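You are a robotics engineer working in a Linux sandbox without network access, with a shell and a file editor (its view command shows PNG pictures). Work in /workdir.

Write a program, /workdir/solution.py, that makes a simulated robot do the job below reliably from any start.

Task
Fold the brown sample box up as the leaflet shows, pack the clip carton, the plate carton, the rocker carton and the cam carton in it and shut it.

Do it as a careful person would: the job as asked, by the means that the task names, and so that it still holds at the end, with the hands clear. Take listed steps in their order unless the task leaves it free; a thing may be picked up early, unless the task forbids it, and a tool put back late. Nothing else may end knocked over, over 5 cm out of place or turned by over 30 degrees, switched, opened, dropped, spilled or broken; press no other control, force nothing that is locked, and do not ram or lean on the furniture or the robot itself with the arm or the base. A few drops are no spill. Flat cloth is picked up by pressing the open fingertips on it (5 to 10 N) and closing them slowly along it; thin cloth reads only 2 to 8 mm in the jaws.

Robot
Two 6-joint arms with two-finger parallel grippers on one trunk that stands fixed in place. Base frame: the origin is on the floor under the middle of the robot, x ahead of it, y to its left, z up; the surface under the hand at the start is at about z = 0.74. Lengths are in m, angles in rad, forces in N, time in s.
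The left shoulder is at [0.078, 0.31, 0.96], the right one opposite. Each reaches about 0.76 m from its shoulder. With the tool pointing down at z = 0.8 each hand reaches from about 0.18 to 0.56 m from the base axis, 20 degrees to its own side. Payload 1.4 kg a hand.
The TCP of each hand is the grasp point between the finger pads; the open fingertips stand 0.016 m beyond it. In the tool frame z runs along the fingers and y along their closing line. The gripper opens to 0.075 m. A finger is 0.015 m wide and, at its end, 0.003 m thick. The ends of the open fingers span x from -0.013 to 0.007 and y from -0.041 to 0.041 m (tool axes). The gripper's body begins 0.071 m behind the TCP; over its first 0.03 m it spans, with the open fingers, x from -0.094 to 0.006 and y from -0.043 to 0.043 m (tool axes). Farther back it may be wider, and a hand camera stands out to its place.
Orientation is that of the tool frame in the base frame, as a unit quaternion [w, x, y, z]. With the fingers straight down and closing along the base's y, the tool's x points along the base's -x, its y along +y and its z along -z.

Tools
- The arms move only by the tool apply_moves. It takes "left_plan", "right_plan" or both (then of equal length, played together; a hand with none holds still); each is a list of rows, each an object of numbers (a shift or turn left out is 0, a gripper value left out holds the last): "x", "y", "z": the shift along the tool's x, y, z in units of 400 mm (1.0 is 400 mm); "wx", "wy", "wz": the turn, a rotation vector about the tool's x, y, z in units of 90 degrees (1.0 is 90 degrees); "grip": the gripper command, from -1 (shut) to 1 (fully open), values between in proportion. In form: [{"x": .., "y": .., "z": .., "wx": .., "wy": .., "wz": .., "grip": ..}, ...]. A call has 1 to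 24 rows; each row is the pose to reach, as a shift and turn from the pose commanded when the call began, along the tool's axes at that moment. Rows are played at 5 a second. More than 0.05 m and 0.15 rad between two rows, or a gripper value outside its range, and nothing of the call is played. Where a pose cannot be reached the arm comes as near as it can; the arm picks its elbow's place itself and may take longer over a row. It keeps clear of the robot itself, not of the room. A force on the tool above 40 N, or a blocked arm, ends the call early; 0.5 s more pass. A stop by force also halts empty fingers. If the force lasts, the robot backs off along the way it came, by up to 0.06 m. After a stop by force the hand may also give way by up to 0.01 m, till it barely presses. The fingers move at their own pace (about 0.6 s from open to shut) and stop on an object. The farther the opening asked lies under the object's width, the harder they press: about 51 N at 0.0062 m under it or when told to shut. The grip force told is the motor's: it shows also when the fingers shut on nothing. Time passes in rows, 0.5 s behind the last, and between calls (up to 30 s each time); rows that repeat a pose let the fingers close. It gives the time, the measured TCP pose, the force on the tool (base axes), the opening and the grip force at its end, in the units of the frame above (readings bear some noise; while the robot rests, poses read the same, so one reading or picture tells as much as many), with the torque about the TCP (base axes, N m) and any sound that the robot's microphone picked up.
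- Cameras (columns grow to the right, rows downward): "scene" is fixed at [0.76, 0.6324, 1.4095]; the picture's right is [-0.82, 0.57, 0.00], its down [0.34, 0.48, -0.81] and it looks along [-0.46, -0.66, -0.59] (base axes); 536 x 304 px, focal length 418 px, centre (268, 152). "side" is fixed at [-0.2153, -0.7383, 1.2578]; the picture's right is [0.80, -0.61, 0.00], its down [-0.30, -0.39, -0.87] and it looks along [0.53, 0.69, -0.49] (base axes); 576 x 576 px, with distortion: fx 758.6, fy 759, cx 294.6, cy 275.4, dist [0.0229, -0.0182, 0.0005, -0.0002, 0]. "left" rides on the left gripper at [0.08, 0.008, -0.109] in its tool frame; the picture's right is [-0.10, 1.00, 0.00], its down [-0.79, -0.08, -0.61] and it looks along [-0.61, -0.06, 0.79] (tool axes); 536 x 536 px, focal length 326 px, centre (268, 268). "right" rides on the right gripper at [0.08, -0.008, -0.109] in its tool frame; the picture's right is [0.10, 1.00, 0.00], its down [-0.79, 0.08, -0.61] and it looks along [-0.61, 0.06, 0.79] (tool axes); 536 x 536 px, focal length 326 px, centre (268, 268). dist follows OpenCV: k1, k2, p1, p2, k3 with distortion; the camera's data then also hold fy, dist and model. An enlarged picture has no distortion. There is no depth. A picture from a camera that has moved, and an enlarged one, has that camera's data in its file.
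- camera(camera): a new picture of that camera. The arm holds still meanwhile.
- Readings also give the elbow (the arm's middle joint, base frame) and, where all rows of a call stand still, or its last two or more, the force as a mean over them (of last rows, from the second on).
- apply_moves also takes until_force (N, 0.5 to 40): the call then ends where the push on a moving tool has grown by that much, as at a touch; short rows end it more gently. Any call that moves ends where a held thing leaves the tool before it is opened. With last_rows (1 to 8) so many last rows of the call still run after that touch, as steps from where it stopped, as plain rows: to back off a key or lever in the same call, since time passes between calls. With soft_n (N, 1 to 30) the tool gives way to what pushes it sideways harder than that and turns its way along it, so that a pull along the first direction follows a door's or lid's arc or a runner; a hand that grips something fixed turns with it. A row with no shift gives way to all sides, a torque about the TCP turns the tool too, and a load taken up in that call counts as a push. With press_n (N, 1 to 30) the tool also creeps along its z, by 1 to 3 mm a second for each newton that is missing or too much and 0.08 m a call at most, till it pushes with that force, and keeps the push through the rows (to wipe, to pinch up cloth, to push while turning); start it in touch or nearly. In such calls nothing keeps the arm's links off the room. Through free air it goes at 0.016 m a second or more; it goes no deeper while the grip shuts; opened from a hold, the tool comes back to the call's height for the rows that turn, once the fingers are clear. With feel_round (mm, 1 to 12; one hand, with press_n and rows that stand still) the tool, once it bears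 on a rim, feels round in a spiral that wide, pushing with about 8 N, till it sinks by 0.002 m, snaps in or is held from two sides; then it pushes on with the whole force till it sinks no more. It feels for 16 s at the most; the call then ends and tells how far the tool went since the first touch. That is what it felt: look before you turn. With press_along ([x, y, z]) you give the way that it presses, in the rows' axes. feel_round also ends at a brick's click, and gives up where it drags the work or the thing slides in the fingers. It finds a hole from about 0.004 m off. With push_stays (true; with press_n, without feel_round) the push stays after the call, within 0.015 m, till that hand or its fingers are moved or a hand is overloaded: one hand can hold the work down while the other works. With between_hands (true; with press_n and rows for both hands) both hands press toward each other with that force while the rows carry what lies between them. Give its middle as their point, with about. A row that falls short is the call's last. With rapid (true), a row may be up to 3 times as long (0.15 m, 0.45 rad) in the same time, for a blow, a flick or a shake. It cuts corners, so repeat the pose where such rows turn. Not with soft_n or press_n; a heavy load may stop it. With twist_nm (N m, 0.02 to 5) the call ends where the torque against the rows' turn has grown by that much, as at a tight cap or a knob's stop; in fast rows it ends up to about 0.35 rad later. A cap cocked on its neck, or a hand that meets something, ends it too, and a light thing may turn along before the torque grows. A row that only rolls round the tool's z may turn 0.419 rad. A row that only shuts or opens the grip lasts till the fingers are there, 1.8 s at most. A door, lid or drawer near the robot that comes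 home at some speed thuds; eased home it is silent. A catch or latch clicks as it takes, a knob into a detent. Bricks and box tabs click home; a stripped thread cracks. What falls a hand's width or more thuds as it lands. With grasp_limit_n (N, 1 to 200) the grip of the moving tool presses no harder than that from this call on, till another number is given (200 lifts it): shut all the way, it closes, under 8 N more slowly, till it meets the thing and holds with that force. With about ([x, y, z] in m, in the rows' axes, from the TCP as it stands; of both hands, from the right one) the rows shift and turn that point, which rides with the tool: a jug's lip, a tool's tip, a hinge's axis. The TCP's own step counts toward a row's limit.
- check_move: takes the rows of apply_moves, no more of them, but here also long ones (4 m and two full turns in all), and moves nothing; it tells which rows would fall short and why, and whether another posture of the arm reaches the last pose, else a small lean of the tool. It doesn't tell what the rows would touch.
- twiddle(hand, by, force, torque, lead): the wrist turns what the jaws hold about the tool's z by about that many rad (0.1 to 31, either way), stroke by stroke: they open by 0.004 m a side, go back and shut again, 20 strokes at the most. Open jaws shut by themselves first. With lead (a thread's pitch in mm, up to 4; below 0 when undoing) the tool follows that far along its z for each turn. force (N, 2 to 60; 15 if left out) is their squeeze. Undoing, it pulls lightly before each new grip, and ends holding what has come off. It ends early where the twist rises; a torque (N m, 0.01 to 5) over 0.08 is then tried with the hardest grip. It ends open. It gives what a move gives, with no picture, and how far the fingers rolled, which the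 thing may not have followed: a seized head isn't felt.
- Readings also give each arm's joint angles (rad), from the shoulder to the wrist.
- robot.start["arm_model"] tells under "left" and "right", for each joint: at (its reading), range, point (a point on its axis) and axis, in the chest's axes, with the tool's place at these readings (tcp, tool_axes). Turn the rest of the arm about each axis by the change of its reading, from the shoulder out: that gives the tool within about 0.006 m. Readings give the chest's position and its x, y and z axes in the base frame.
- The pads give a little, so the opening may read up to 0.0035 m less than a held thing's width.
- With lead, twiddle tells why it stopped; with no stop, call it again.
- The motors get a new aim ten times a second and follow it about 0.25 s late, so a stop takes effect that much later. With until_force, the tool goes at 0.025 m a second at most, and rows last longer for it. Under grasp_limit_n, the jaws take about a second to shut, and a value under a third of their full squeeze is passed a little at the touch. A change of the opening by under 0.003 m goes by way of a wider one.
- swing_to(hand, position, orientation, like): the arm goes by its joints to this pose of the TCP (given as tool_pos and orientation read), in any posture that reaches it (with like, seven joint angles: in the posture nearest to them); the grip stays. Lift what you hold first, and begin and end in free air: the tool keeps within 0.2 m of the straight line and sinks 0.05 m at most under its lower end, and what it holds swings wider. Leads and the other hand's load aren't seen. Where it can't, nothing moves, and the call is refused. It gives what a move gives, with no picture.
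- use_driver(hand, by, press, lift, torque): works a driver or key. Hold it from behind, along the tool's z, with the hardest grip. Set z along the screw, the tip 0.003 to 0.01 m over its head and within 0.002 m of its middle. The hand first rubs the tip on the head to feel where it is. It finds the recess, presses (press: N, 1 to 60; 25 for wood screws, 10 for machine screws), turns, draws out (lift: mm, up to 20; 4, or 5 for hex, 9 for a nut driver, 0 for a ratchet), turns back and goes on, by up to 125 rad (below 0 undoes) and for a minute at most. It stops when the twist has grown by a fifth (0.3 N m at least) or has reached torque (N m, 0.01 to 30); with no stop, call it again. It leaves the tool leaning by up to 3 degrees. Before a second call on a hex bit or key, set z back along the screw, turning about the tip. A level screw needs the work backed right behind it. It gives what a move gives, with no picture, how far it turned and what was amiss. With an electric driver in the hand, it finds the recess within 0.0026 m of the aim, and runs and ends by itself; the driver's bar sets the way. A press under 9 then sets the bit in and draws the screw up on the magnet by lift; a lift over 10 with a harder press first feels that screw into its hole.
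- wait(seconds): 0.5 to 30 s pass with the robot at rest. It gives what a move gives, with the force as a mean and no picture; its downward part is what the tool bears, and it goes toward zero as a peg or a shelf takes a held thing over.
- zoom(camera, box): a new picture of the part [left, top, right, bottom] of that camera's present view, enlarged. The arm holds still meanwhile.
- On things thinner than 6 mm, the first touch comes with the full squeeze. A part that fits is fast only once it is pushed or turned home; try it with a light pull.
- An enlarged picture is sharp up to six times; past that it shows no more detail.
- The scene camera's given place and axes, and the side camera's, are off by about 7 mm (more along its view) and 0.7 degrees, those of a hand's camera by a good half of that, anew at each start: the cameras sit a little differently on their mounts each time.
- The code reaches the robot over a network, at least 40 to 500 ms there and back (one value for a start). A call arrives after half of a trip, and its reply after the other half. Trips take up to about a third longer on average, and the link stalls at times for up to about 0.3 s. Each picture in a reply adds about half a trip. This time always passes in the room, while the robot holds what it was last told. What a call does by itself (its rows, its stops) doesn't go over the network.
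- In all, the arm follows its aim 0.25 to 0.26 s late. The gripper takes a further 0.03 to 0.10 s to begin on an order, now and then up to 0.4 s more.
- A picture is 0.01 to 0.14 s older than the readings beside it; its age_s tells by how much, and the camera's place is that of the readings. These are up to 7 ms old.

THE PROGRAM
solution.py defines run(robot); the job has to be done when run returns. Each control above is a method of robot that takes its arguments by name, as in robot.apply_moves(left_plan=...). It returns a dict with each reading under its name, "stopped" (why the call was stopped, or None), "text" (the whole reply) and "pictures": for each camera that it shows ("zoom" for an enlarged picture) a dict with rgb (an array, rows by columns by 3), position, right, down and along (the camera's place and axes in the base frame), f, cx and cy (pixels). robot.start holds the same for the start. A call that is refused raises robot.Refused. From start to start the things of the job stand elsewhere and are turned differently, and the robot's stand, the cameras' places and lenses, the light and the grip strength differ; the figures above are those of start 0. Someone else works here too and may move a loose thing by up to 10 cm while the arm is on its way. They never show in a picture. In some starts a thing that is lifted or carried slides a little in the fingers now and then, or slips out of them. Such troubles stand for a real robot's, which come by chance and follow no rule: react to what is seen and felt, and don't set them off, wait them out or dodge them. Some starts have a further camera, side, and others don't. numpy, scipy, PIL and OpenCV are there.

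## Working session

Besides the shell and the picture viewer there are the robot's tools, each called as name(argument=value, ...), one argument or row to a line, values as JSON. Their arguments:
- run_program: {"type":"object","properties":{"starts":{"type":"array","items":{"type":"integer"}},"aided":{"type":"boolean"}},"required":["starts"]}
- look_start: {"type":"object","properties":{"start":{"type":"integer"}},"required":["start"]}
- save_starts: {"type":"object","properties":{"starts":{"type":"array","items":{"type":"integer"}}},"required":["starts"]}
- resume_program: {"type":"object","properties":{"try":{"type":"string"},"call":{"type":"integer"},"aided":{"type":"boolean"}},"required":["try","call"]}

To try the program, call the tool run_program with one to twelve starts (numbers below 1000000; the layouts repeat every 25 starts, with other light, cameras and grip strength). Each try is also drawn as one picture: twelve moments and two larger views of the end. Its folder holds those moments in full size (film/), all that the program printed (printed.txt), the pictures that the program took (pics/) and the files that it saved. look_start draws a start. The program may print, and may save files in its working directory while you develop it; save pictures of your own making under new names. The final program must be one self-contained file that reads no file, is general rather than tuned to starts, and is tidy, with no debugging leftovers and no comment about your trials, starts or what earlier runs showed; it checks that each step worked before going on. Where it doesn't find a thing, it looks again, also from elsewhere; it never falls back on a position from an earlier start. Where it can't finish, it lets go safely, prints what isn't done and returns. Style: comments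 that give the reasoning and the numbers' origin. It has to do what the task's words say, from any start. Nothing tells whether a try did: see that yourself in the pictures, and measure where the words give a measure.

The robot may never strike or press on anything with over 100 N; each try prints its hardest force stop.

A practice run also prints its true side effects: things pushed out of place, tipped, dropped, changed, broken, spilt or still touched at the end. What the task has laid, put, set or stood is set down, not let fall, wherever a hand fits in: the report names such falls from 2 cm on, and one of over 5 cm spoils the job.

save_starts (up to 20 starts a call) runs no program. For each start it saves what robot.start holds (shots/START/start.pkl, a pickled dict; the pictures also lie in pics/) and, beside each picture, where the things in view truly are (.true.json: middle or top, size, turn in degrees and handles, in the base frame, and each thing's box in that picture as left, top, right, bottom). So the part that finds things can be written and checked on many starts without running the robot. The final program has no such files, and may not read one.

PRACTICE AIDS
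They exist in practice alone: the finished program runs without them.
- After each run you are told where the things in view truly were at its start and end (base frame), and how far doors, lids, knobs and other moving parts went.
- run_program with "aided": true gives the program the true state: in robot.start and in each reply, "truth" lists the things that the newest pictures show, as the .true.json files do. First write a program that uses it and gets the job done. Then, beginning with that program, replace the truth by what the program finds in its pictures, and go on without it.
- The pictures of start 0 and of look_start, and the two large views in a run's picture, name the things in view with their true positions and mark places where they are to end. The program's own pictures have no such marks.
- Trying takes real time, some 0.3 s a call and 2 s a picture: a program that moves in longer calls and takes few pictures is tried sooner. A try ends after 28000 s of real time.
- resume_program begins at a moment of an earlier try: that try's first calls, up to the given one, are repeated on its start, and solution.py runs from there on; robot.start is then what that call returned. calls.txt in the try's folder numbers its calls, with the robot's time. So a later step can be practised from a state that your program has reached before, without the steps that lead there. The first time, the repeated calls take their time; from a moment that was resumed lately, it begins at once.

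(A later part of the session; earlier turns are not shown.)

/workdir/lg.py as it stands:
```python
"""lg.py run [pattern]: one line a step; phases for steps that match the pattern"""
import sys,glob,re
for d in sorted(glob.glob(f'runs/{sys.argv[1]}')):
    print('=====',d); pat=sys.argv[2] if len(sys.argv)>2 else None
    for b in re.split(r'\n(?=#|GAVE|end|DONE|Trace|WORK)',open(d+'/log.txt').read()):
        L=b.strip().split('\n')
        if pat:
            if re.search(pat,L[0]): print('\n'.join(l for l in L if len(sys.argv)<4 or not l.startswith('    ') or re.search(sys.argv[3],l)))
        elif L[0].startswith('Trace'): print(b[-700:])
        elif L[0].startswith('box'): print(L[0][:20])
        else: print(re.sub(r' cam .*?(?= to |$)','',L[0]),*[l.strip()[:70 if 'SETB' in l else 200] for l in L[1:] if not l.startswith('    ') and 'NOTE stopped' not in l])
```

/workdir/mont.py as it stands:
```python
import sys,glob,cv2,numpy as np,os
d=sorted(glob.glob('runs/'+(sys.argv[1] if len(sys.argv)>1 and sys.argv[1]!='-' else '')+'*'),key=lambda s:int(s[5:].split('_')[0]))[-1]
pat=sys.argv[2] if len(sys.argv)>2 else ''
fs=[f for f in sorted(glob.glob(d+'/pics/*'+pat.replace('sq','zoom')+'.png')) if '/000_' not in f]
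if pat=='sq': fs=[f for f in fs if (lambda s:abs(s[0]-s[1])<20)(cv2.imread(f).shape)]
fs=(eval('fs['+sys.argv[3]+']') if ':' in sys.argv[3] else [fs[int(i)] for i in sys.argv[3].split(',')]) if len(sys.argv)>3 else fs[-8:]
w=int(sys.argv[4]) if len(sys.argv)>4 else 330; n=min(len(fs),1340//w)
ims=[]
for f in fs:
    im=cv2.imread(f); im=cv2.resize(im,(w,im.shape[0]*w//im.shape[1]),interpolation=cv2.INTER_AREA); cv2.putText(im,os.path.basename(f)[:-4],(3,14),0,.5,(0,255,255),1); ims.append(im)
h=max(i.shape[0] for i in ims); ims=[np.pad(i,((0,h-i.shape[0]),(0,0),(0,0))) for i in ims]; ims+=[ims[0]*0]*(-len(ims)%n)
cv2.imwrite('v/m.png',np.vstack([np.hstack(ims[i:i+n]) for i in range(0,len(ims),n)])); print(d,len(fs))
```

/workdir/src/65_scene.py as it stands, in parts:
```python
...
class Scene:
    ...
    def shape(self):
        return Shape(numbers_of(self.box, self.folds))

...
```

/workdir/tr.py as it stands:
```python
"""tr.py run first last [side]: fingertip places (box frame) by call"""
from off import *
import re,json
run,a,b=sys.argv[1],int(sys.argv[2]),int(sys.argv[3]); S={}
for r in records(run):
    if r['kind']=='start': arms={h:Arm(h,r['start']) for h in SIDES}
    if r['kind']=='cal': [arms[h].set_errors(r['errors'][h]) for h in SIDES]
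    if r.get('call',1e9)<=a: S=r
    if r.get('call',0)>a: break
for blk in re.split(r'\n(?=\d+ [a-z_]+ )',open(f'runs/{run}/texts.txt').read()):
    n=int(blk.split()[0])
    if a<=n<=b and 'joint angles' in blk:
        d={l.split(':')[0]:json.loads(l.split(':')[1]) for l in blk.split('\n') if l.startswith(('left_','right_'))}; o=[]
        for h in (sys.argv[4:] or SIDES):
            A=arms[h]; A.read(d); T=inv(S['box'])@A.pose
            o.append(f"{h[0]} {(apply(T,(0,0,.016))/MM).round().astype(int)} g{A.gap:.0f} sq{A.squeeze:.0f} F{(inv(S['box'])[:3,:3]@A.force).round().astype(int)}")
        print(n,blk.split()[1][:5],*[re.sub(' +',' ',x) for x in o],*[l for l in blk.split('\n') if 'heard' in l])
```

View /workdir/v/m.png

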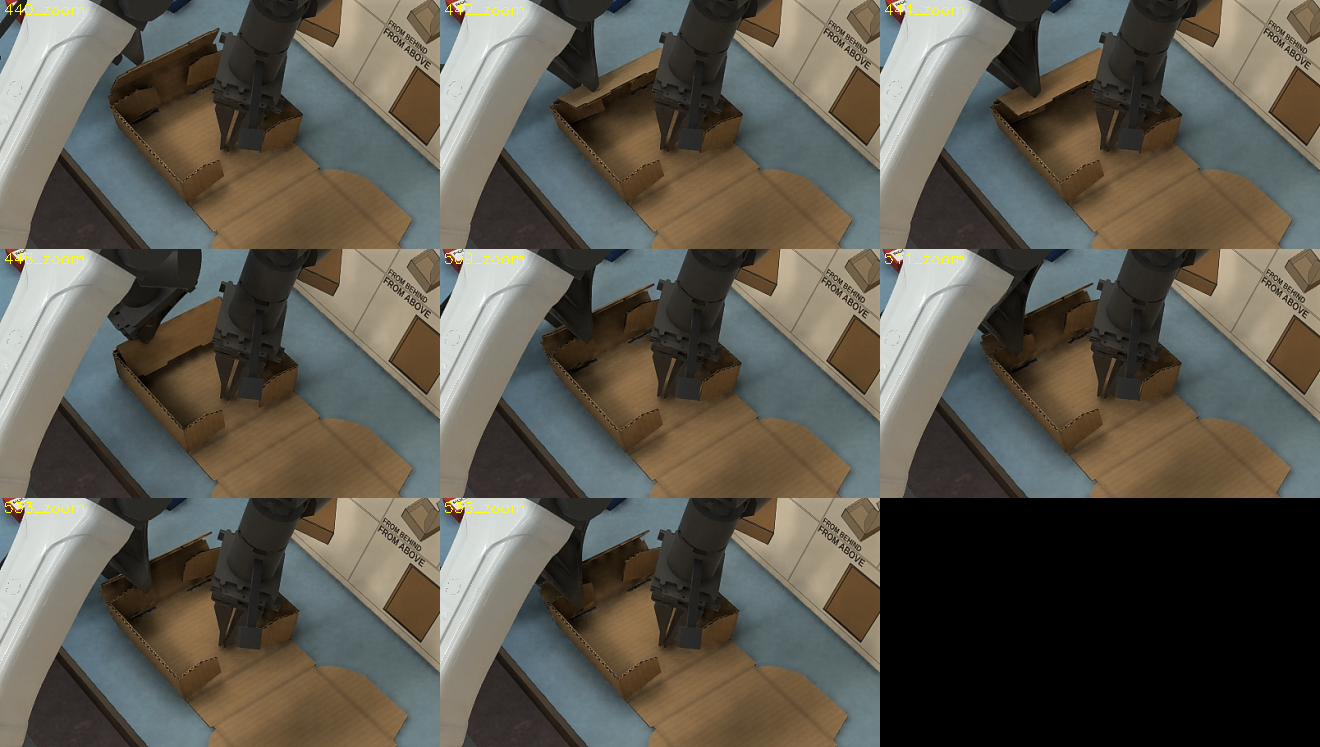

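```bash
cd /workdir && python3 lg.py '059_start108' | cut -c1-210 | grep -E "SETB|Lift|wing|flap|WORK|Slide|Shift"; python3 lg.py '059_start108' LiftLid | cut -c1-170 | head -24;  python3 lg.py '059_start1[01][37]' LiftLid "lift|grip" | cut -c1-170 | head -24
```

```text
#125 Pinch Rside r42 SETBACK lift stopped in row 6 (Rhand): the force on the tool passed it => 461,-190,-16 {}
#164 Slide box l34 to 420,-90,0 => 424,-104,-8 {}
#206 Pinch Lside r37 SETBACK fold stopped in row 3 (Rhand): the force on the tool passed it => 395,-104,-6 {}
#359 Slide box l35 to 420,-90,0 => 410,-106,-4 {Lfront ear: 84}
#419 Shift box r45 to 420,-90,0 => 416,-90,0 {}
#433 Pinch Rlid wing r17 => 417,-92,0 {Rlid wing: 16}
#446 Pinch Rlid wing r20 => 420,-90,1 {Rlid wing: 27}
#458 Pinch Rlid wing r33 => 426,-84,5 {Rlid wing: 37}
#471 Pinch Rlid wing r48 => 426,-86,5 {Rlid wing: 68}
#485 Pinch Rlid wing r42 => 424,-84,5 {Rlid wing: 90}
#498 Pinch Llid wing r21 SETBACK grip stopped in row 3 (Rhand): the force on the tool passed it => 425,-84,5 {}
#511 Pinch Llid wing r21 => 422,-82,3 {Llid wing: 23}
#525 Pinch Llid wing r28 => 414,-78,-1 {Llid wing: 38}
#539 Pinch Llid wing r48 SETBACK lift stopped in row 6 (Rhand): the arm was blocked (hand on so => 405,-74,-8 {Llid wing: 49}
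#553 Pinch Llid wing r41 => 404,-75,-8 {Llid wing: 94}
#567 Pinch lid flap r57 => 405,-69,-8 {lid flap: 20}
#580 Pinch lid flap r52 => 407,-56,-8 {lid flap: 35}
#592 Pinch lid flap r48 => 407,-56,-8 {lid flap: 64}
#605 LiftLid back wall r21 SETBACK approach stopped in row 24 (Lhand): the arm was blocked (hand  => 406,-57,-7 {}
#618 LiftLid back wall r21 SETBACK approach stopped in row 8 (Lhand): the arm was blocked (hand o => 406,-57,-7 {}
#632 LiftLid back wall r21 SETBACK approach stopped in row 24 (Lhand): the arm was blocked (hand  => 404,-57,-7 {}
#645 LiftLid back wall r21 SETBACK approach stopped in row 24 (Lhand): the arm was blocked (hand  => 403,-56,-7 {}
GAVE UP too many (LiftLid, back wall)
===== runs/059_start108
#605 LiftLid back wall r21 cam -90 lean 0>90 x72 | cam 83 lean 44>150 x22 
  NOTE stopped in row 24 (Lhand): the arm was blocked (hand on something outside); the commanded pose is now the measured one
  SETBACK approach stopped in row 24 (Lhand): the arm was blocked (hand on something outside); the comman
    look 2: [0.0, 0.0] [0.8 0.8 0.1] [(0, (0.2))]
  => 406,-57,-7 {}
#618 LiftLid back wall r21 cam -90 lean 0>90 x72 | cam 83 lean 44>150 x22 
  NOTE stopped in row 8 (Lhand): the arm was blocked (hand on something outside); the commanded pose is now the measured one
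  SETBACK approach stopped in row 8 (Lhand): the arm was blocked (hand on something outside); the command
    look 2: [0.0, 0.0] [0.8 0.8 0.1] [(0, (0.2))]
  => 406,-57,-7 {}
#632 LiftLid back wall r21 cam -90 lean 0>-90 x72 | cam 83 lean 44>150 x22 
  NOTE stopped in row 24 (Lhand): the arm was blocked (hand on something outside); the commanded pose is now the measured one
  SETBACK approach stopped in row 24 (Lhand): the arm was blocked (hand on something outside); the comman
    look 2: [0.0, 0.0] [0.8 0.8 0.1] [(0, (0.2))]
  => 404,-57,-7 {}
#645 LiftLid back wall r21 cam -90 lean 0>90 x72 | cam 83 lean 44>150 x22 
  NOTE stopped in row 24 (Lhand): the arm was blocked (hand on something outside); the commanded pose is now the measured one
  SETBACK approach stopped in row 24 (Lhand): the arm was blocked (hand on something outside); the comman
    look 2: [0.0, 0.0] [0.8 0.7 0.1] [(0, (0.2))]
  => 403,-56,-7 {}
GAVE UP too many (LiftLid, back wall)
===== runs/059_start103
===== runs/059_start107
#631 LiftLid back wall r14 cam 90 lean 0>-90 x72 | cam 132 lean 32>150 x-32 
    grip: err 1,0,2 gap 2/3 sq 14 F 1,-1,2 
    lift: err -1,-11,1 gap 3/3 sq 11 F -1,-4,-1 {wall top: 78, inner wall: 101, lid: 3, lid flap: 55, Llid wing: 89}
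  => 414,-77,-5 {back wall: 19}
===== runs/059_start113
#617 LiftLid back wall r21 cam 90 lean 0>90 x72 | cam 132 lean 32>150 x-32 
    grip: err -1,0,1 gap 3/3 sq 22 F 0,1,0 
    lift: err -1,-18,-5 gap 3/3 sq 22 F -1,-4,-4 {wall top: 78, inner wall: 101, lid flap: 62, lid: -7, Llid wing: 88}
  => 405,-59,-4 {front wall: 90, back wall: 20, lid flap: 60, Llid wing: 90, Rside: 90}
```

```bash
cd /workdir && python3 lg.py '059_start107' "Shut|WORK" | cut -c1-170 | head -32;  python3 lg.py '059_start113' "Shut|WORK" | cut -c1-170 | head -30
```

```text
===== runs/059_start107
#747 Shut lid r20 cam 167 lean 44>-120 x-14 | cam 180 lean 32>90 x32 
    down: err 1,-1,3 gap 75/75 sq 0 F 0,-1,2 
    raise: err -1,2,0 gap 60/60 sq 0 F 0,-1,0 {Rlid wing: 90, lid: 9}
    over: err -2,-7,-2 gap 75/75 sq 0 F -4,-4,-2 {lid: 19}
    wings: err -4,-12,7 gap 75/75 sq 1 F 0,-1,5 {lid: 40}
  NOTE stopped in row 9 (Rhand): the held thing Lthe tool; the commanded pose is now the measured one
  SETBACK flap stopped in row 9 (Rhand): the held thing Lthe tool; the commanded pose is now the
  NOTE stopped (Rhand): the held thing Lthe tool; the commanded pose is now the measured one
    look 2: [0.5, 0.24] [1.3 1.8 0.4] [(56, (2.6)), (49, (2.2)), (25, (3.3))]
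    look 3: [0.45, 0.34, 0.47] [1.1 1.1 0.4] [(56, (1.9)), (48, (1.5)), (24, (2.5))]
    look 4: [0.28, 0.25, 0.42, 0.58] [1  1.2 0.3] [(40, (1.3)), (55, (1.0)), (41, (2.0))]
    look 5: [0.29, 0.22, 0.42, 0.6, 0.17] [0.8 0.9 0.2] [(40, (1.2)), (54, (1.1)), (43, (1.1))]
WORK the box doesnt look as it should
    look 2: [0.58, 0.55] [2.1 2  0.4] [(122, (2.6)), (90, (0.0)), (90, (0.0))]
    look 3: [0.5, 0.52, 0.7] [1.3 1.4 0.3] [(129, (2.2)), (90, (0.0)), (90, (0.0))]
    look 4: [0.66, 0.55, 0.54, 0.59] [1.5 1.7 0.4] [(125, (6.0)), (90, (0.0)), (90, (0.0))]
    look 5: [0.44, 0.7, 0.37, 0.26, 0.58] [1.1 1.2 0.3] [(74, (2.9)), (-6, (6.2)), (-2, (6.3))]
WORK the box doesnt look as it should
    look 2: [0.38, 0.2] [1.2 1.4 0.2] [(95, (8.0)), (90, (0.0)), (90, (0.0))]
    look 3: [0.0, 0.0, 0.0] [11.7 20.9  4.5] [(95, (8.0)), (90, (0.0)), (90, (0.0))]
    look 4: [0.4, 0.33, 0.01, 0.17] [0.7 1.2 0.2] [(-1, (7.9)), (86, (5.6)), (86, (5.9))]
    look 5: [0.5, 0.34, 0.01, 0.14, 0.53] [0.7 1.1 0.2] [(119, (8.0)), (86, (0.0)), (86, (0.0))]
WORK the box doesnt look as it should
    look 2: [0.0, 0.03] [0.7 1  0.1] [(101, (2.7)), (90, (0.0)), (90, (0.0))]
    look 3: [0.31, 0.57, 0.32] [0.9 1.1 0.2] [(123, (1.2)), (90, (0.0)), (90, (0.0))]
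    look 4: [0.3, 0.57, 0.34, 0.68] [0.9 0.9 0.2] [(123, (1.4)), (90, (0.0)), (90, (0.0))]
    look 5: [0.31, 0.57, 0.34, 0.68, 0.44] [0.9 0.8 0.2] [(122, (1.4)), (90, (0.0)), (90, (0.0))]
WORK the box doesnt look as it should
    look 2: [0.44, 0.32] [1.4 1.3 0.2] [(92, (0.8)), (90, (0.0)), (90, (0.0))]
    look 3: [0.41, 0.52, 0.37] [0.8 2.3 0.2] [(93, (0.9)), (90, (0.0)), (90, (0.0))]
    look 4: [0.37, 0.31, 0.29, 0.56] [0.9 1  0.4] [(83, (1.1)), (90, (0.0)), (90, (0.0))]
===== runs/059_start113
#762 Shut lid r20 cam 167 lean 44>-120 x-14 | cam 180 lean 32>90 x32 
    down: err 1,-1,2 gap 75/75 sq 0 F 0,0,2 
    raise: err 0,2,0 gap 59/60 sq 0 F -2,-2,-1 {lid: 8}
    over: err 1,-5,1 gap 75/75 sq 0 F 1,-2,2 {lid: 20}
  NOTE Lhand out of reach, approached as far as the arm can: row 4 (row 4: the arm would meet the other arm; short by 0.013 m and 0.035 rad)
  SETBACK over a hand fell short
  NOTE Lhand out of reach, approached as far as the arm can: row 1 (row 1: the arm would meet the other arm; short by 0.012 m and 0.0 rad)
  NOTE Lhand out of reach, approached as far as the arm can: row 1 (row 1: the arm would meet the other arm; short by 0.011 m and 0.0 rad)
  NOTE Lhand out of reach, approached as far as the arm can: row 1 (row 1: the arm would meet the other arm; short by 0.012 m and 0.0 rad)
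    look 2: [0.2, 0.51] [1.3 1.6 0.3] [(44, (3.6)), (58, (3.1)), (107, (3.2))]
    look 3: [0.18, 0.47, 0.27] [1.2 1.2 0.3] [(22, (1.9)), (75, (1.5)), (119, (1.5))]
    look 4: [0.19, 0.47, 0.27, 0.25] [0.9 1  0.2] [(28, (1.3)), (71, (1.1)), (118, (1.6))]
    look 5: [0.19, 0.47, 0.27, 0.24, 0.67] [0.9 1  0.2] [(28, (1.3)), (70, (1.1)), (114, (1.6))]
WORK the box doesnt look as it should
    look 2: [0.52, 0.46] [1.6 1.6 0.6] [(102, (4.3)), (90, (0.0)), (90, (0.0))]
    look 3: [0.27, 0.23, 0.23] [1  1.2 0.2] [(132, (2.2)), (90, (0.0)), (90, (0.0))]
    look 4: [0.25, 0.17, 0.26, 0.14] [0.6 1.4 0.1] [(128, (1.7)), (90, (0.0)), (90, (0.0))]
    look 5: [0.19, 0.15, 0.22, 0.11, 0.56] [0.6 1.4 0.1] [(120, (1.7)), (90, (0.0)), (90, (0.0))]
#820 Shut lid r12 cam 167 lean 44>-120 x-49 | cam 180 lean 32>90 x32 
  SETBACK approach the box has been moved
    look 2: [0.05, 0.01] [0.9 0.9 0.1] [(9, (2.1)), (31, (1.7)), (54, (1.1))]
  => 414,-71,-8 {front wall: 119, back wall: 31, lid: 9, lid flap: 54, Lback ear: 1, Rback ear: 1} TRUE {front wall: 90, Rback ear: 91, Lback ear: 94}
GAVE UP too many (Shut, lid)
```

```bash
cd /workdir && python3 tr.py 059_start108 606 613 left; python3 tr.py 059_start108 128 133 right;  python3 tr.py 059_start108 501 506 right; python3 tr.py 059_start108 542 547 right; python3 tr.py 059_start107 756 768; python3 mont.py 059_start107 zoom 5:9 440; cp v/m.png v/m1.png; python3 - <<'E'
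import cv2,glob,numpy as np
a=cv2.imread('v/m1.png'); fs=[sorted(glob.glob(f'runs/059_start{s}/film/*'))[-1] for s in (107,113,108)]
b=np.hstack([cv2.resize(cv2.imread(f),(440,275)) for f in fs]); cv2.imwrite('v/m.png',np.vstack([a[:,:1320],b]))
E
```

```text
606 apply l [-31 12 214] g5 sq0 F[0 1 0]
607 swing l [-4 32 83] g5 sq0 F[ 2 -2 -1]
609 apply l [29 10 17] g5 sq0 F[-4 2 2]
610 apply l [32 3 12] g5 sq0 F[0 1 0]
611 apply l [28 5 8] g5 sq0 F[-1 0 0]
612 apply l [30 5 10] g12 sq0 F[0 0 1]
613 apply l [24 8 85] g12 sq0 F[-1 0 -2]
128 apply r [-62 8 57] g74 sq0 F[1 1 1]
129 apply r [-68 4 -1] g74 sq0 F[-1 -1 20]
130 apply r [-57 5 -1] g55 sq0 F[-3 -2 18]
131 apply r [-57 0 13] g39 sq0 F[2 1 1]
132 apply r [-56 0 13] g39 sq0 F[0 0 1]
133 apply r [-64 0 21] g75 sq0 F[-2 1 3]
501 apply r [ 79 -205 17] g75 sq0 F[-2 0 2]
502 apply r [ 80 -204 -3] g74 sq0 F[-2 0 20]
503 apply r [ 78 -205 3] g66 sq0 F[-1 0 0]
504 apply r [ 80 -205 2] g58 sq0 F[-1 -1 1]
505 apply r [ 80 -204 3] g74 sq0 F[-2 0 2]
506 apply r [ 75 -205 87] g74 sq0 F[-1 0 -1]
542 apply r [ 71 -206 36] g75 sq0 F[ 1 -1 0]
543 apply r [ 70 -208 -1] g75 sq0 F[ 2 -1 20]
544 apply r [ 66 -208 -2] g68 sq7 F[ 2 0 17]
545 apply r [ 60 -207 15] g35 sq0 F[-1 0 0]
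546 apply r [ 55 -208 12] g32 sq0 F[1 0 0]
547 apply r [ 69 -209 22] g75 sq0 F[2 0 2]
756 apply r [ 7 -41 174] g60 sq0 F[ 0 -1 0] l [32 28 19] g4 sq0 F[-1 -1 14]
758 apply r [ 5 0 153] g75 sq0 F[-4 -4 -2] l [32 28 18] g4 sq0 F[-1 0 13]
760 apply r [ 5 0 153] g75 sq0 F[-1 -3 0] l [30 49 85] g5 sq0 F[ 2 -1 -1]
761 swing r [ 5 0 153] g75 sq0 F[ 0 -1 0] l [-111 315 202] g5 sq0 F[ 4 -1 1]
762 apply r [ 2 44 107] g75 sq1 F[ 0 -1 5] l [-112 317 203] g5 sq0 F[1 0 0]
764 apply r [ 4 21 98] g46 sq1 F[2 1 1] l [-112 316 203] g5 sq0 F[-1 0 -1]
765 swing r [ -4 19 117] g41 sq1 F[3 4 0] l [-112 316 203] g5 sq0 F[-1 1 0]
766 swing r [-42 -95 271] g41 sq0 F[1 1 2] l [-112 316 203] g5 sq0 F[0 0 0]
768 swing r [ -63 -304 205] g41 sq0 F[2 1 1] l [-112 316 203] g5 sq0 F[ 0 0 -1]
runs/059_start107 4
```

View /workdir/v/m.png

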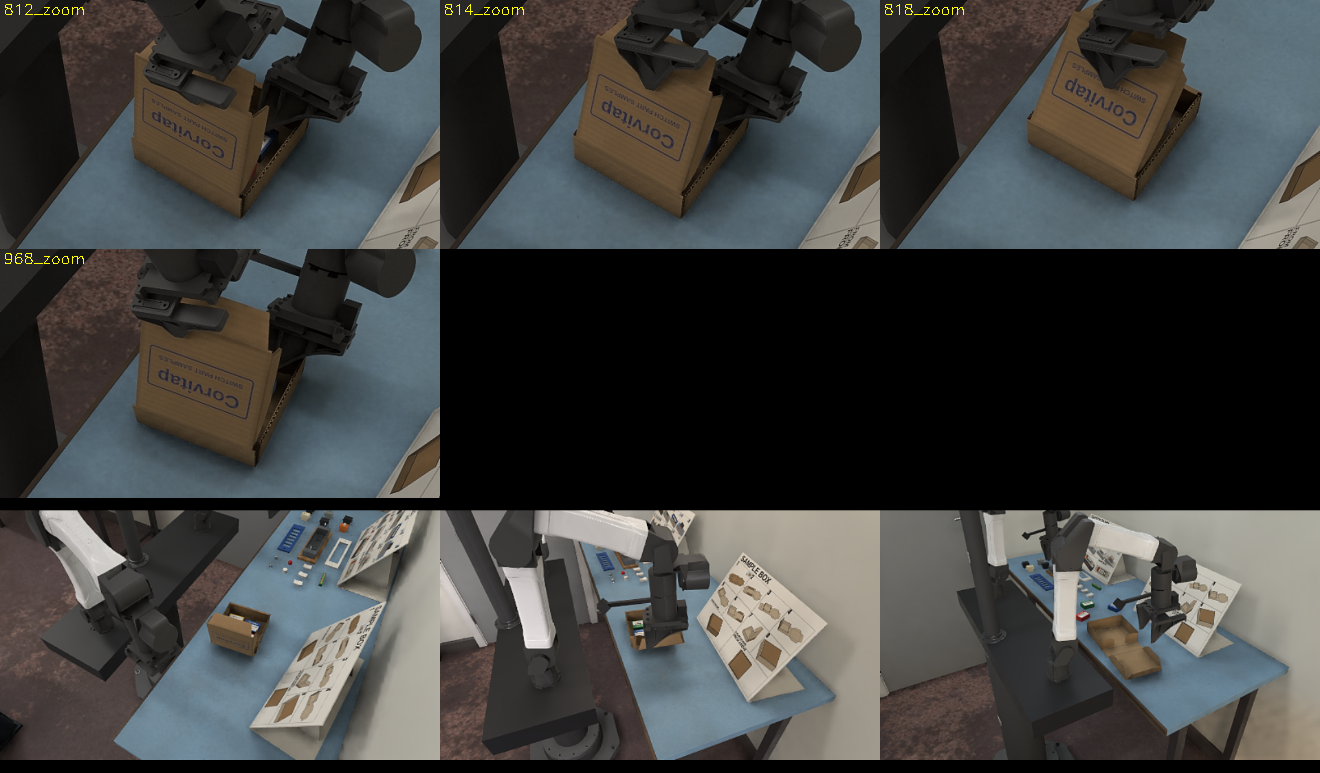

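```bash
cd /workdir && python3 - <<'E'
import cv2,numpy as np
ims=[cv2.imread(f'runs/059_start107/pics/{n}_zoom.png') for n in (814,818)]
print(ims[0].shape); H,W=ims[0].shape[:2]
o=np.hstack([cv2.resize(i[int(H*.0):int(H*.92),int(W*.28):int(W*.78)],(640,660),interpolation=cv2.INTER_CUBIC) for i in ims])
cv2.imwrite('v/m.png',np.clip(255*(o/255.)**0.7*1.2,0,255).astype(np.uint8))
E
grep -n "def wind_up" -B12 -A14 src/10_kin.py | cut -c1-170; sed -n '/^FINGER_BALLS/,$p' src/10_kin.py | cut -c1-170
```

```text
(304, 536, 3)
69-    h = knuckle[..., 2] - WRIST_LINK * np.cos(pitch)
70-    bend = np.arccos(np.clip((r * r + h * h - UPPER_ARM ** 2 - FOREARM ** 2) / (2 * UPPER_ARM * FOREARM), -1, 1))
71-    lift = np.arctan2(r, h) - np.arctan2(FOREARM * np.sin(bend), UPPER_ARM + FOREARM * np.cos(bend))
72-    bend = bend + FOREARM_KINK
73-    return np.stack([np.arctan2(out[..., 1], out[..., 0]), lift, bend, pitch - lift - bend, sideways, roll], -1)
74-
75-
76-def joint_room(q):
77-    """The least room to a limit in rad. An elbow within 0.2 rad of straight counts as at its limit."""
78-    return np.minimum(np.minimum(q - JOINT_LOW, JOINT_HIGH - q).min(-1), (q[..., 2] - FOREARM_KINK - 0.2) / 2)
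79-
80-
81:def wind_up(side, q, force, at):
82-    """How far the soft joints must be aimed past q for the hand to push with a force at a point."""
83-    points, axes, _ = chain(side, q)
84-    return dot(np.cross(axes, at[..., None, :] - points), force[..., None, :]) / STIFFNESS
85-
86-
87-def weight_torques(side, q):
88-    """What the arm's own weight loads each joint with (link masses in kg, usual for arms of this size)."""
89-    points, axes, T = chain(side, q)
90-    middles = (points[..., 1:5, :] + points[..., 2:6, :]) / 2
91-    centres = [*np.moveaxis(middles, -2, 0), T[..., :3, :] @ (-0.035, 0, -0.095, 1)]
92-    return sum(-9.81 * mass * np.cross(axes, centre[..., None, :] - points)[..., 2] * (np.arange(6) < borne_by)
93-               for mass, centre, borne_by in zip((1.47, 0.98, 0.47, 0.4, 0.7), centres, range(2, 7)))
94-
95-
FINGER_BALLS = np.array([(6, 14, 2), (-7, 14, 2), (5, 0, 3), (-19, 0, 3), (3, -15, 5), (-13, -16, 5), (-30, -17, 5),
                         (0, -31, 8), (-21, -33, 8), (-43, -36, 8), (-4, -56, 15), (-30, -56, 15), (-56, -58, 14),
                         (-82, -66, 13)]) * MM
# Rows: x, y, z, radius. The rail plate, the motor with its plug, the knuckle, the camera and its stalk.
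BODY_BALLS = np.array([(-14, 24, -80, 25), (-14, -24, -80, 25), (-74, 24, -80, 25), (-74, -24, -80, 25),
                       (-44, 0, -105, 34), (-44, 0, -138, 34), (-85, 0, -108, 18), (-44, 0, -170, 45),
                       (83, 0, -125, 25), (45, 0, -130, 15), (10, 0, -136, 15)]) * MM
# The wrist with its outstanding motor, the forearm, the elbow and the upper arm.
ARM_RADII = np.array([42, 42, 50, 42, 40, 42, 48, 55, 42, 42]) * MM
RADII = np.r_[FINGER_BALLS[:, 2], FINGER_BALLS[:, 2], BODY_BALLS[:, 3], ARM_RADII]
FINGERS, BEHIND_FINGERS, ALL_BALLS = slice(0, 2 * len(FINGER_BALLS)), slice(2 * len(FINGER_BALLS), None), slice(None)


def dot(a, b):
    return (a * b).sum(-1)


def chain(side, q):
    """Points on the six joints' axes, those axes, and the tool's pose, for any array of joint angles.

    The joints are counted the same way for both arms: yaw, shoulder, elbow, wrist pitch,
    wrist sideways (0 is straight) and roll.
    """
    yaw, lift, bend, wrist_pitch, sideways, roll = np.moveaxis(q, -1, 0)[..., None]
    out, across = np.cos(yaw) * X + np.sin(yaw) * Y, np.cos(yaw) * Y - np.sin(yaw) * X

    def lean(angle):
        return np.sin(angle) * out + np.cos(angle) * Z

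    shoulder = ARM_BASE[side] + SHOULDER_OUT * out
    elbow = shoulder + UPPER_ARM * lean(lift)
    wrist = elbow + FOREARM * lean(lift + bend - FOREARM_KINK)
    pitch = lift + bend + wrist_pitch
    link, x0 = lean(pitch), lean(pitch + math.pi / 2)
    knuckle = wrist + WRIST_LINK * link
    z = np.cos(sideways) * link - np.sin(sideways) * across
    y0 = np.cos(sideways) * across + np.sin(sideways) * link
    R = np.stack([np.cos(roll) * x0 + np.sin(roll) * y0, np.cos(roll) * y0 - np.sin(roll) * x0, z], -1)
    points = np.stack([shoulder - SHOULDER_OUT * out, shoulder, elbow, wrist, knuckle, knuckle], -2)
    axes = np.stack([Z + 0 * z, across, across, across, x0, z], -2)
    return points, axes, pose(R, knuckle + R @ WRIST_TO_TCP)


def joints_for(side, T):
    """Joint angles for tool poses (elbow up)."""
    R = T[..., :3, :3]
    knuckle = T[..., :3, 3] - R @ WRIST_TO_TCP - ARM_BASE[side]
    out = unit(knuckle * (1, 1, 0))
    across, z = np.cross(Z, out), R[..., 2]
    sideways = np.arcsin(np.clip(-dot(z, across), -1, 1))
    pitch = np.arctan2(dot(z, out), z[..., 2]) % (2 * math.pi)
    x0 = np.cos(pitch)[..., None] * out - np.sin(pitch)[..., None] * Z
    roll = np.arctan2(-dot(R[..., 1], x0), dot(R[..., 0], x0))
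    r = dot(knuckle, out) - SHOULDER_OUT - WRIST_LINK * np.sin(pitch)
    h = knuckle[..., 2] - WRIST_LINK * np.cos(pitch)
    bend = np.arccos(np.clip((r * r + h * h - UPPER_ARM ** 2 - FOREARM ** 2) / (2 * UPPER_ARM * FOREARM), -1, 1))
    lift = np.arctan2(r, h) - np.arctan2(FOREARM * np.sin(bend), UPPER_ARM + FOREARM * np.cos(bend))
    bend = bend + FOREARM_KINK
    return np.stack([np.arctan2(out[..., 1], out[..., 0]), lift, bend, pitch - lift - bend, sideways, roll], -1)


def joint_room(q):
    """The least room to a limit in rad. An elbow within 0.2 rad of straight counts as at its limit."""
    return np.minimum(np.minimum(q - JOINT_LOW, JOINT_HIGH - q).min(-1), (q[..., 2] - FOREARM_KINK - 0.2) / 2)


def wind_up(side, q, force, at):
    """How far the soft joints must be aimed past q for the hand to push with a force at a point."""
    points, axes, _ = chain(side, q)
    return dot(np.cross(axes, at[..., None, :] - points), force[..., None, :]) / STIFFNESS


def weight_torques(side, q):
    """What the arm's own weight loads each joint with (link masses in kg, usual for arms of this size)."""
    points, axes, T = chain(side, q)
    middles = (points[..., 1:5, :] + points[..., 2:6, :]) / 2
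    centres = [*np.moveaxis(middles, -2, 0), T[..., :3, :] @ (-0.035, 0, -0.095, 1)]
    return sum(-9.81 * mass * np.cross(axes, centre[..., None, :] - points)[..., 2] * (np.arange(6) < borne_by)
               for mass, centre, borne_by in zip((1.47, 0.98, 0.47, 0.4, 0.7), centres, range(2, 7)))


def balls(side, q, gap):
    """Centres of the balls (see RADII) that stand for an arm; gap is the jaws' opening in mm."""
    points, axes, T = chain(side, q)
    x, z, r = FINGER_BALLS.T
    local = np.vstack([np.c_[x, r, z], np.c_[x, -r, z], BODY_BALLS[:, :3]])
    slide = np.r_[np.ones(len(r)), -np.ones(len(r)), np.zeros(len(BODY_BALLS))][:, None] * Y
    local = local + np.asarray(gap)[..., None, None] * MM / 2 * slide
    hand = local @ np.swapaxes(T[..., :3, :3], -1, -2) + T[..., None, :3, 3]
    _, shoulder, elbow, wrist, knuckle, _ = np.moveaxis(points, -2, 0)
    straight = unit(elbow - wrist)
    forearm = math.cos(FOREARM_KINK) * straight + math.sin(FOREARM_KINK) * np.cross(axes[..., 1, :], straight)
    links = [knuckle - 0.072 * axes[..., 4, :], (wrist + knuckle) / 2 - 0.01 * axes[..., 4, :]]
    links += [wrist + length * forearm for length in (0, 0.055, 0.11, 0.16, 0.21)]
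    links += [elbow + t * (shoulder - elbow) for t in (0, 0.25, 0.5)]
    return np.concatenate([hand, np.stack(links, -2)], -2)
```

View /workdir/v/m.png

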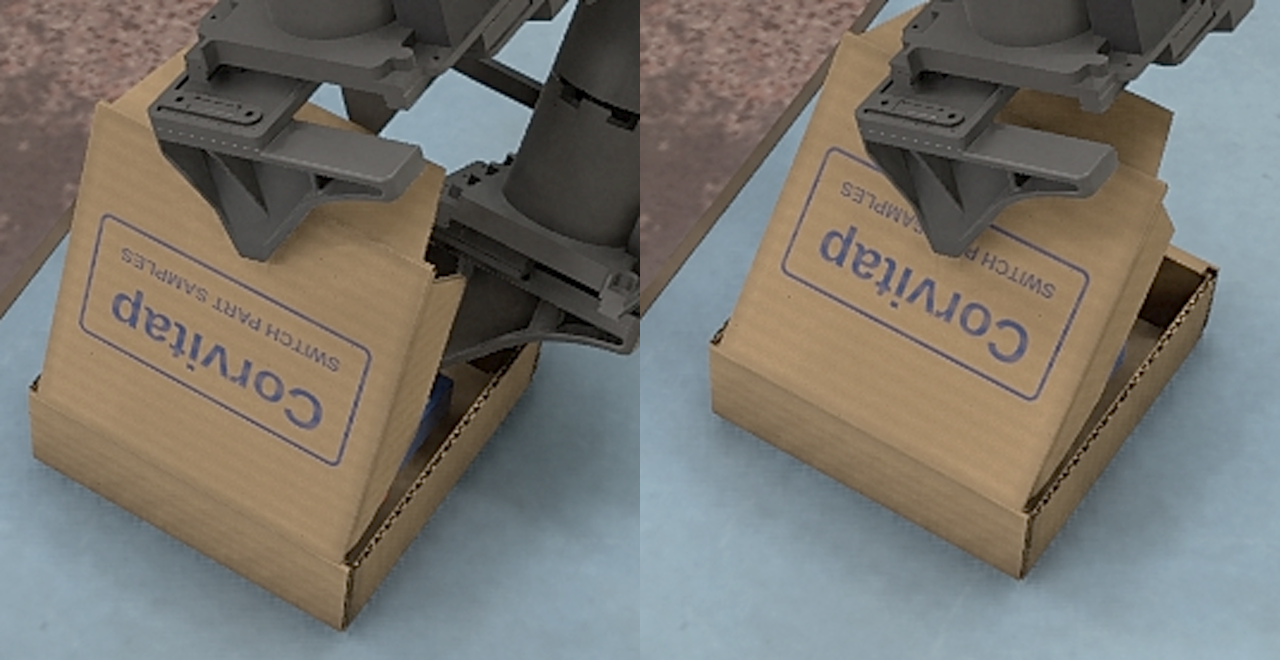

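```bash
cd /workdir && cat res.py | cut -c1-260; cat mk.sh; cat ed.py; grep -n "STIFFNESS =" src/10_kin.py; cat src/62_track.py
```

```text
"""res.py run call: write exp/state.py with what the program knew at that call"""
from off import *
import base64,zlib
run,call=sys.argv[1],int(sys.argv[2]); S={}
for r in records(run):
    if r['kind']=='cal': S['errors']=r['errors']; S['ground']={k:np.float16(np.minimum(v,.2)) if isinstance(v,np.ndarray) else v for k,v in r['ground'].items()}
    if r.get('call',1e9)<=call: S.update({k:r[k] for k in('box','folds','cartons')})
open('exp/state.py','w').write(f'''import base64,zlib
STATE=pickle.loads(zlib.decompress(base64.b64decode({base64.b64encode(zlib.compress(pickle.dumps(S)))!r})))
def _bearings(self):
    s=self.scene; s.box,s.folds,s.cartons=STATE['box'],STATE['folds'],STATE['cartons']; s.ground=Ground.__new__(Ground); CALLS[0]={call}; SEEN.update(s.folds); PHASE_SEEN.update(s.folds)
    vars(s.ground).update({{k:np.float32(v) if isinstance(v,np.ndarray) else v for k,v in STATE['ground'].items()}})
    for h,a in self.arms.items(): a.set_errors(STATE['errors'][h])
''')
#!/bin/bash
cat "$@" > /workdir/solution.py && python3 -m py_compile /workdir/solution.py
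"""small edit helpers"""
def sub(p,a,b):
    p='/workdir/src/'+p if '/' not in p else p; s=open(p).read(); assert s.count(a)==1,(p,s.count(a),a[:70]); open(p,'w').write(s.replace(a,b))
def span(p,a,z,b):
    """replace from a up to (not including) z; z=None: to the end"""
    p='/workdir/src/'+p if '/' not in p else p; s=open(p).read(); assert s.count(a)==1,(p,s.count(a),a[:70]); i=s.index(a); j=len(s) if z is None else s.index(z,i+1); open(p,'w').write(s[:i]+b+s[j:])
10:STIFFNESS = np.array([80.0, 80.0, 80.0, 10.0, 10.0, 10.0])  # N m per rad that a joint is pushed off its aim


# ---------------------------------------------------------------- the box's shape, as seen

def make_panel_map():
    """Which panel lies at each millimetre of the flat blank, counted from 1."""
    numbers = np.zeros((640, 640), np.uint8)
    for i, panel in enumerate(PANELS.values()):
        cv2.fillPoly(numbers, [np.int32(panel.outline[:, ::-1].round() + 320)], i + 1)
    return numbers


PANEL_MAP = make_panel_map()


def panel_at(points):
    x, y, _ = np.moveaxis(np.clip(points / MM + 320.5, 0, 639).astype(int), -1, 0)
    return PANEL_MAP[x, y]


def cut_points(name):
    """Points along a panel's cut edges, each with one a little farther along and one a little outside."""
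    here, ahead = np.moveaxis(np.mean(np.split(EDGES[name], 2), 0), 1, 0)
    out = np.cross(ahead - here, Z)
    joined = [i + 1 for i, (other, panel) in enumerate(PANELS.items()) if name == panel.parent or other == PANELS[name].parent]
    return np.stack([here, ahead, here + out], 1)[~np.isin(panel_at(here + 2 * out), joined)]


CUTS = {name: cut_points(name) for name in PANELS}


class Shape:
    """The box in one place and state of folding, as far as cameras are concerned."""

    def __init__(self, numbers):
        self.box, self.folds = on_table(*numbers[:3]), dict(zip(PANELS, numbers[3:]))
        self.poses = self.box @ np.array(list(panel_poses(self.folds).values()))

    def placed(self, points):
        return [apply(T, own.reshape(-1, 3)) for T, own in zip(self.poses, points.values())]

    def cuts(self):
        return np.vstack(self.placed(CUTS)).reshape(-1, 3, 3)

    def cuts_in(self, view):
        """Which cut points face a camera with no panel in between, their pixels, and the pixels to a mm along the edge."""
        eye, (here, ahead, outside) = view.camera[:3, 3], np.moveaxis(self.cuts, 1, 0)
        which = np.flatnonzero(dot(unit(eye - here), outside - here) > 0.15 * MM)
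        local = (np.vstack([eye, here[which]]) - self.poses[:, None, :3, 3]) @ self.poses[:, :3, :3] - CARD / 2 * MM * Z
        rays = local[:, :1] - local[:, 1:]
        part = -local[:, 1:, 2] / (rays[..., 2] + 1e-9)
        met = panel_at(local[:, 1:] + part[..., None] * rays) == np.arange(1, len(PANELS) + 1)[:, None]
        which = which[~(met & (part > 0.003)).any(0)]
        pixels = view.pixels(here[which])
        return which, pixels, view.pixels(ahead[which]) - pixels

    def likeness(self, view, with_cuts=True):
        """How well the shape explains a view, in pixels of card. A cut edge counts like a strip 8 pixels wide."""
        total = view.covered(view.card, self.placed(SLABS))
        if with_cuts:
            _, pixels, along = self.cuts_in(view)
            strokes = np.int32(np.clip(np.stack([pixels - 2.5 * along, pixels + 2.5 * along], 1), -1e4, 1e4) * 16)
            total += 3 * sum_over(cv2.polylines(np.zeros_like(view.free), strokes, False, 1, 2, shift=4), view.ridges)
        return total

    def doubt(self, view):
        """The share of the shape's rim, as a view shows it, where the card stops short or reaches farther."""
        mask, near, far = view.silhouette(self.placed(SLABS)), np.ones((7, 7)), np.ones((25, 25))
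        inside, outside = cv2.erode(mask, near) - cv2.erode(mask, far), cv2.dilate(mask, far) - cv2.dilate(mask, near)
        wrong = sum_over(inside, np.uint8(view.table) * view.free) + sum_over(outside, np.uint8(view.card > 0.5))
        return wrong / (sum_over(inside | outside, view.free) / 2 + 500)

    def match_cuts(self, view, reach):
        """Like View.match, for the cut edges that stand clear of the table."""
        which, pixels, along = self.cuts_in(view)
        normals, steps = unit(along)[:, ::-1] * (1, -1), np.arange(-reach - 1, reach + 1.1, 0.5)
        across = pixels[:, None] + steps[:, None] * normals[:, None]
        profiles = np.mean([sample(view.ridges, across + mm * along[:, None]) for mm in (-3, -1, 1, 3)], 0)
        distance = steps[profiles.argmax(1)]
        found = (profiles.max(1) > 0.2) & (abs(distance) <= reach) & (self.cuts[which, 0, 2] > TABLE + 0.008)
        return which[found], (pixels + distance[:, None] * normals)[found], normals[found]


def numbers_of(box, folds):
    return np.r_[place_of(box), [folds[name] for name in PANELS]]


def refine(views, numbers, spread, reaches):
    """Fit the box's numbers to its edges, letting each camera be a little off. Returns them and their spread."""
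    def residuals(values):
        shape = Shape(values[:len(numbers)])
        for view, camera, turn in zip(views, cameras, values[len(numbers):].reshape(-1, 2)):
            view.camera = camera @ pose(rot((*turn, 0)))
        return np.r_[misfit(views, rims, np.vstack(shape.placed(EDGES))[::2]), 0.7 * misfit(views, cuts, shape.cuts[:, 0])]

    cameras = [view.arm.camera_pose(view.q) for view in views]
    values = expected = np.r_[numbers, np.zeros(2 * len(views))]
    for reach in reaches:
        shape = Shape(values[:len(numbers)])
        rims = [view.match(shape.box, shape.folds, reach) for view in views]
        cuts = [shape.match_cuts(view, reach) for view in views]
        values, left = adjust(residuals, values, expected, np.r_[spread, [0.005] * 2 * len(views)], reach / 6)
        residuals(values)
    return values[:len(numbers)], left[:len(numbers)]


def fit_shape(views, guesses, unsure):
    """The box's numbers and their spread, from some guesses at them and the panels that may stand at any angle."""
    def likeness(numbers, with_cuts=True):
        shape = Shape(numbers)
        return sum(shape.likeness(view, with_cuts) for view in views)

    def doubt(numbers):
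        shape = Shape(numbers)
        return sum(shape.doubt(view) for view in views)

    def placed(numbers):
        def moved(by):
            return numbers + np.r_[rot(Z * numbers[2] * DEG) @ by, 0 * numbers[3:]]

        return moved(climb(lambda by: likeness(moved(by), False), np.zeros(3), (0.024, 0.024, 8), 4)[0])

    def scanned(numbers, name):
        step = np.eye(len(numbers))[3 + list(PANELS).index(name)]
        turns = [turn for turn in range(-120, 121, 4) if -3 < numbers @ step + turn < 122] + [0]
        return numbers + step * max(turns, key=lambda turn: likeness(numbers + turn * step) - 6 * min(abs(turn), 25))

    numbers = max([min(guess, placed(guess), key=doubt) for guess in guesses], key=likeness)
    for reaches in ((10, 5), (5, 3)):
        for name in unsure:
            if name not in hidden(Shape(numbers).folds):
                numbers = scanned(numbers, name)
        folds = Shape(numbers).folds
        give = [0 if name in hidden(folds) else 8 if name in unsure else 2 * (folds[name] > 5) for name in PANELS]
        numbers, spread = refine(views, numbers, np.r_[0.02, 0.02, 5, give] + 1e-3, reaches)
    return numbers, spread
```

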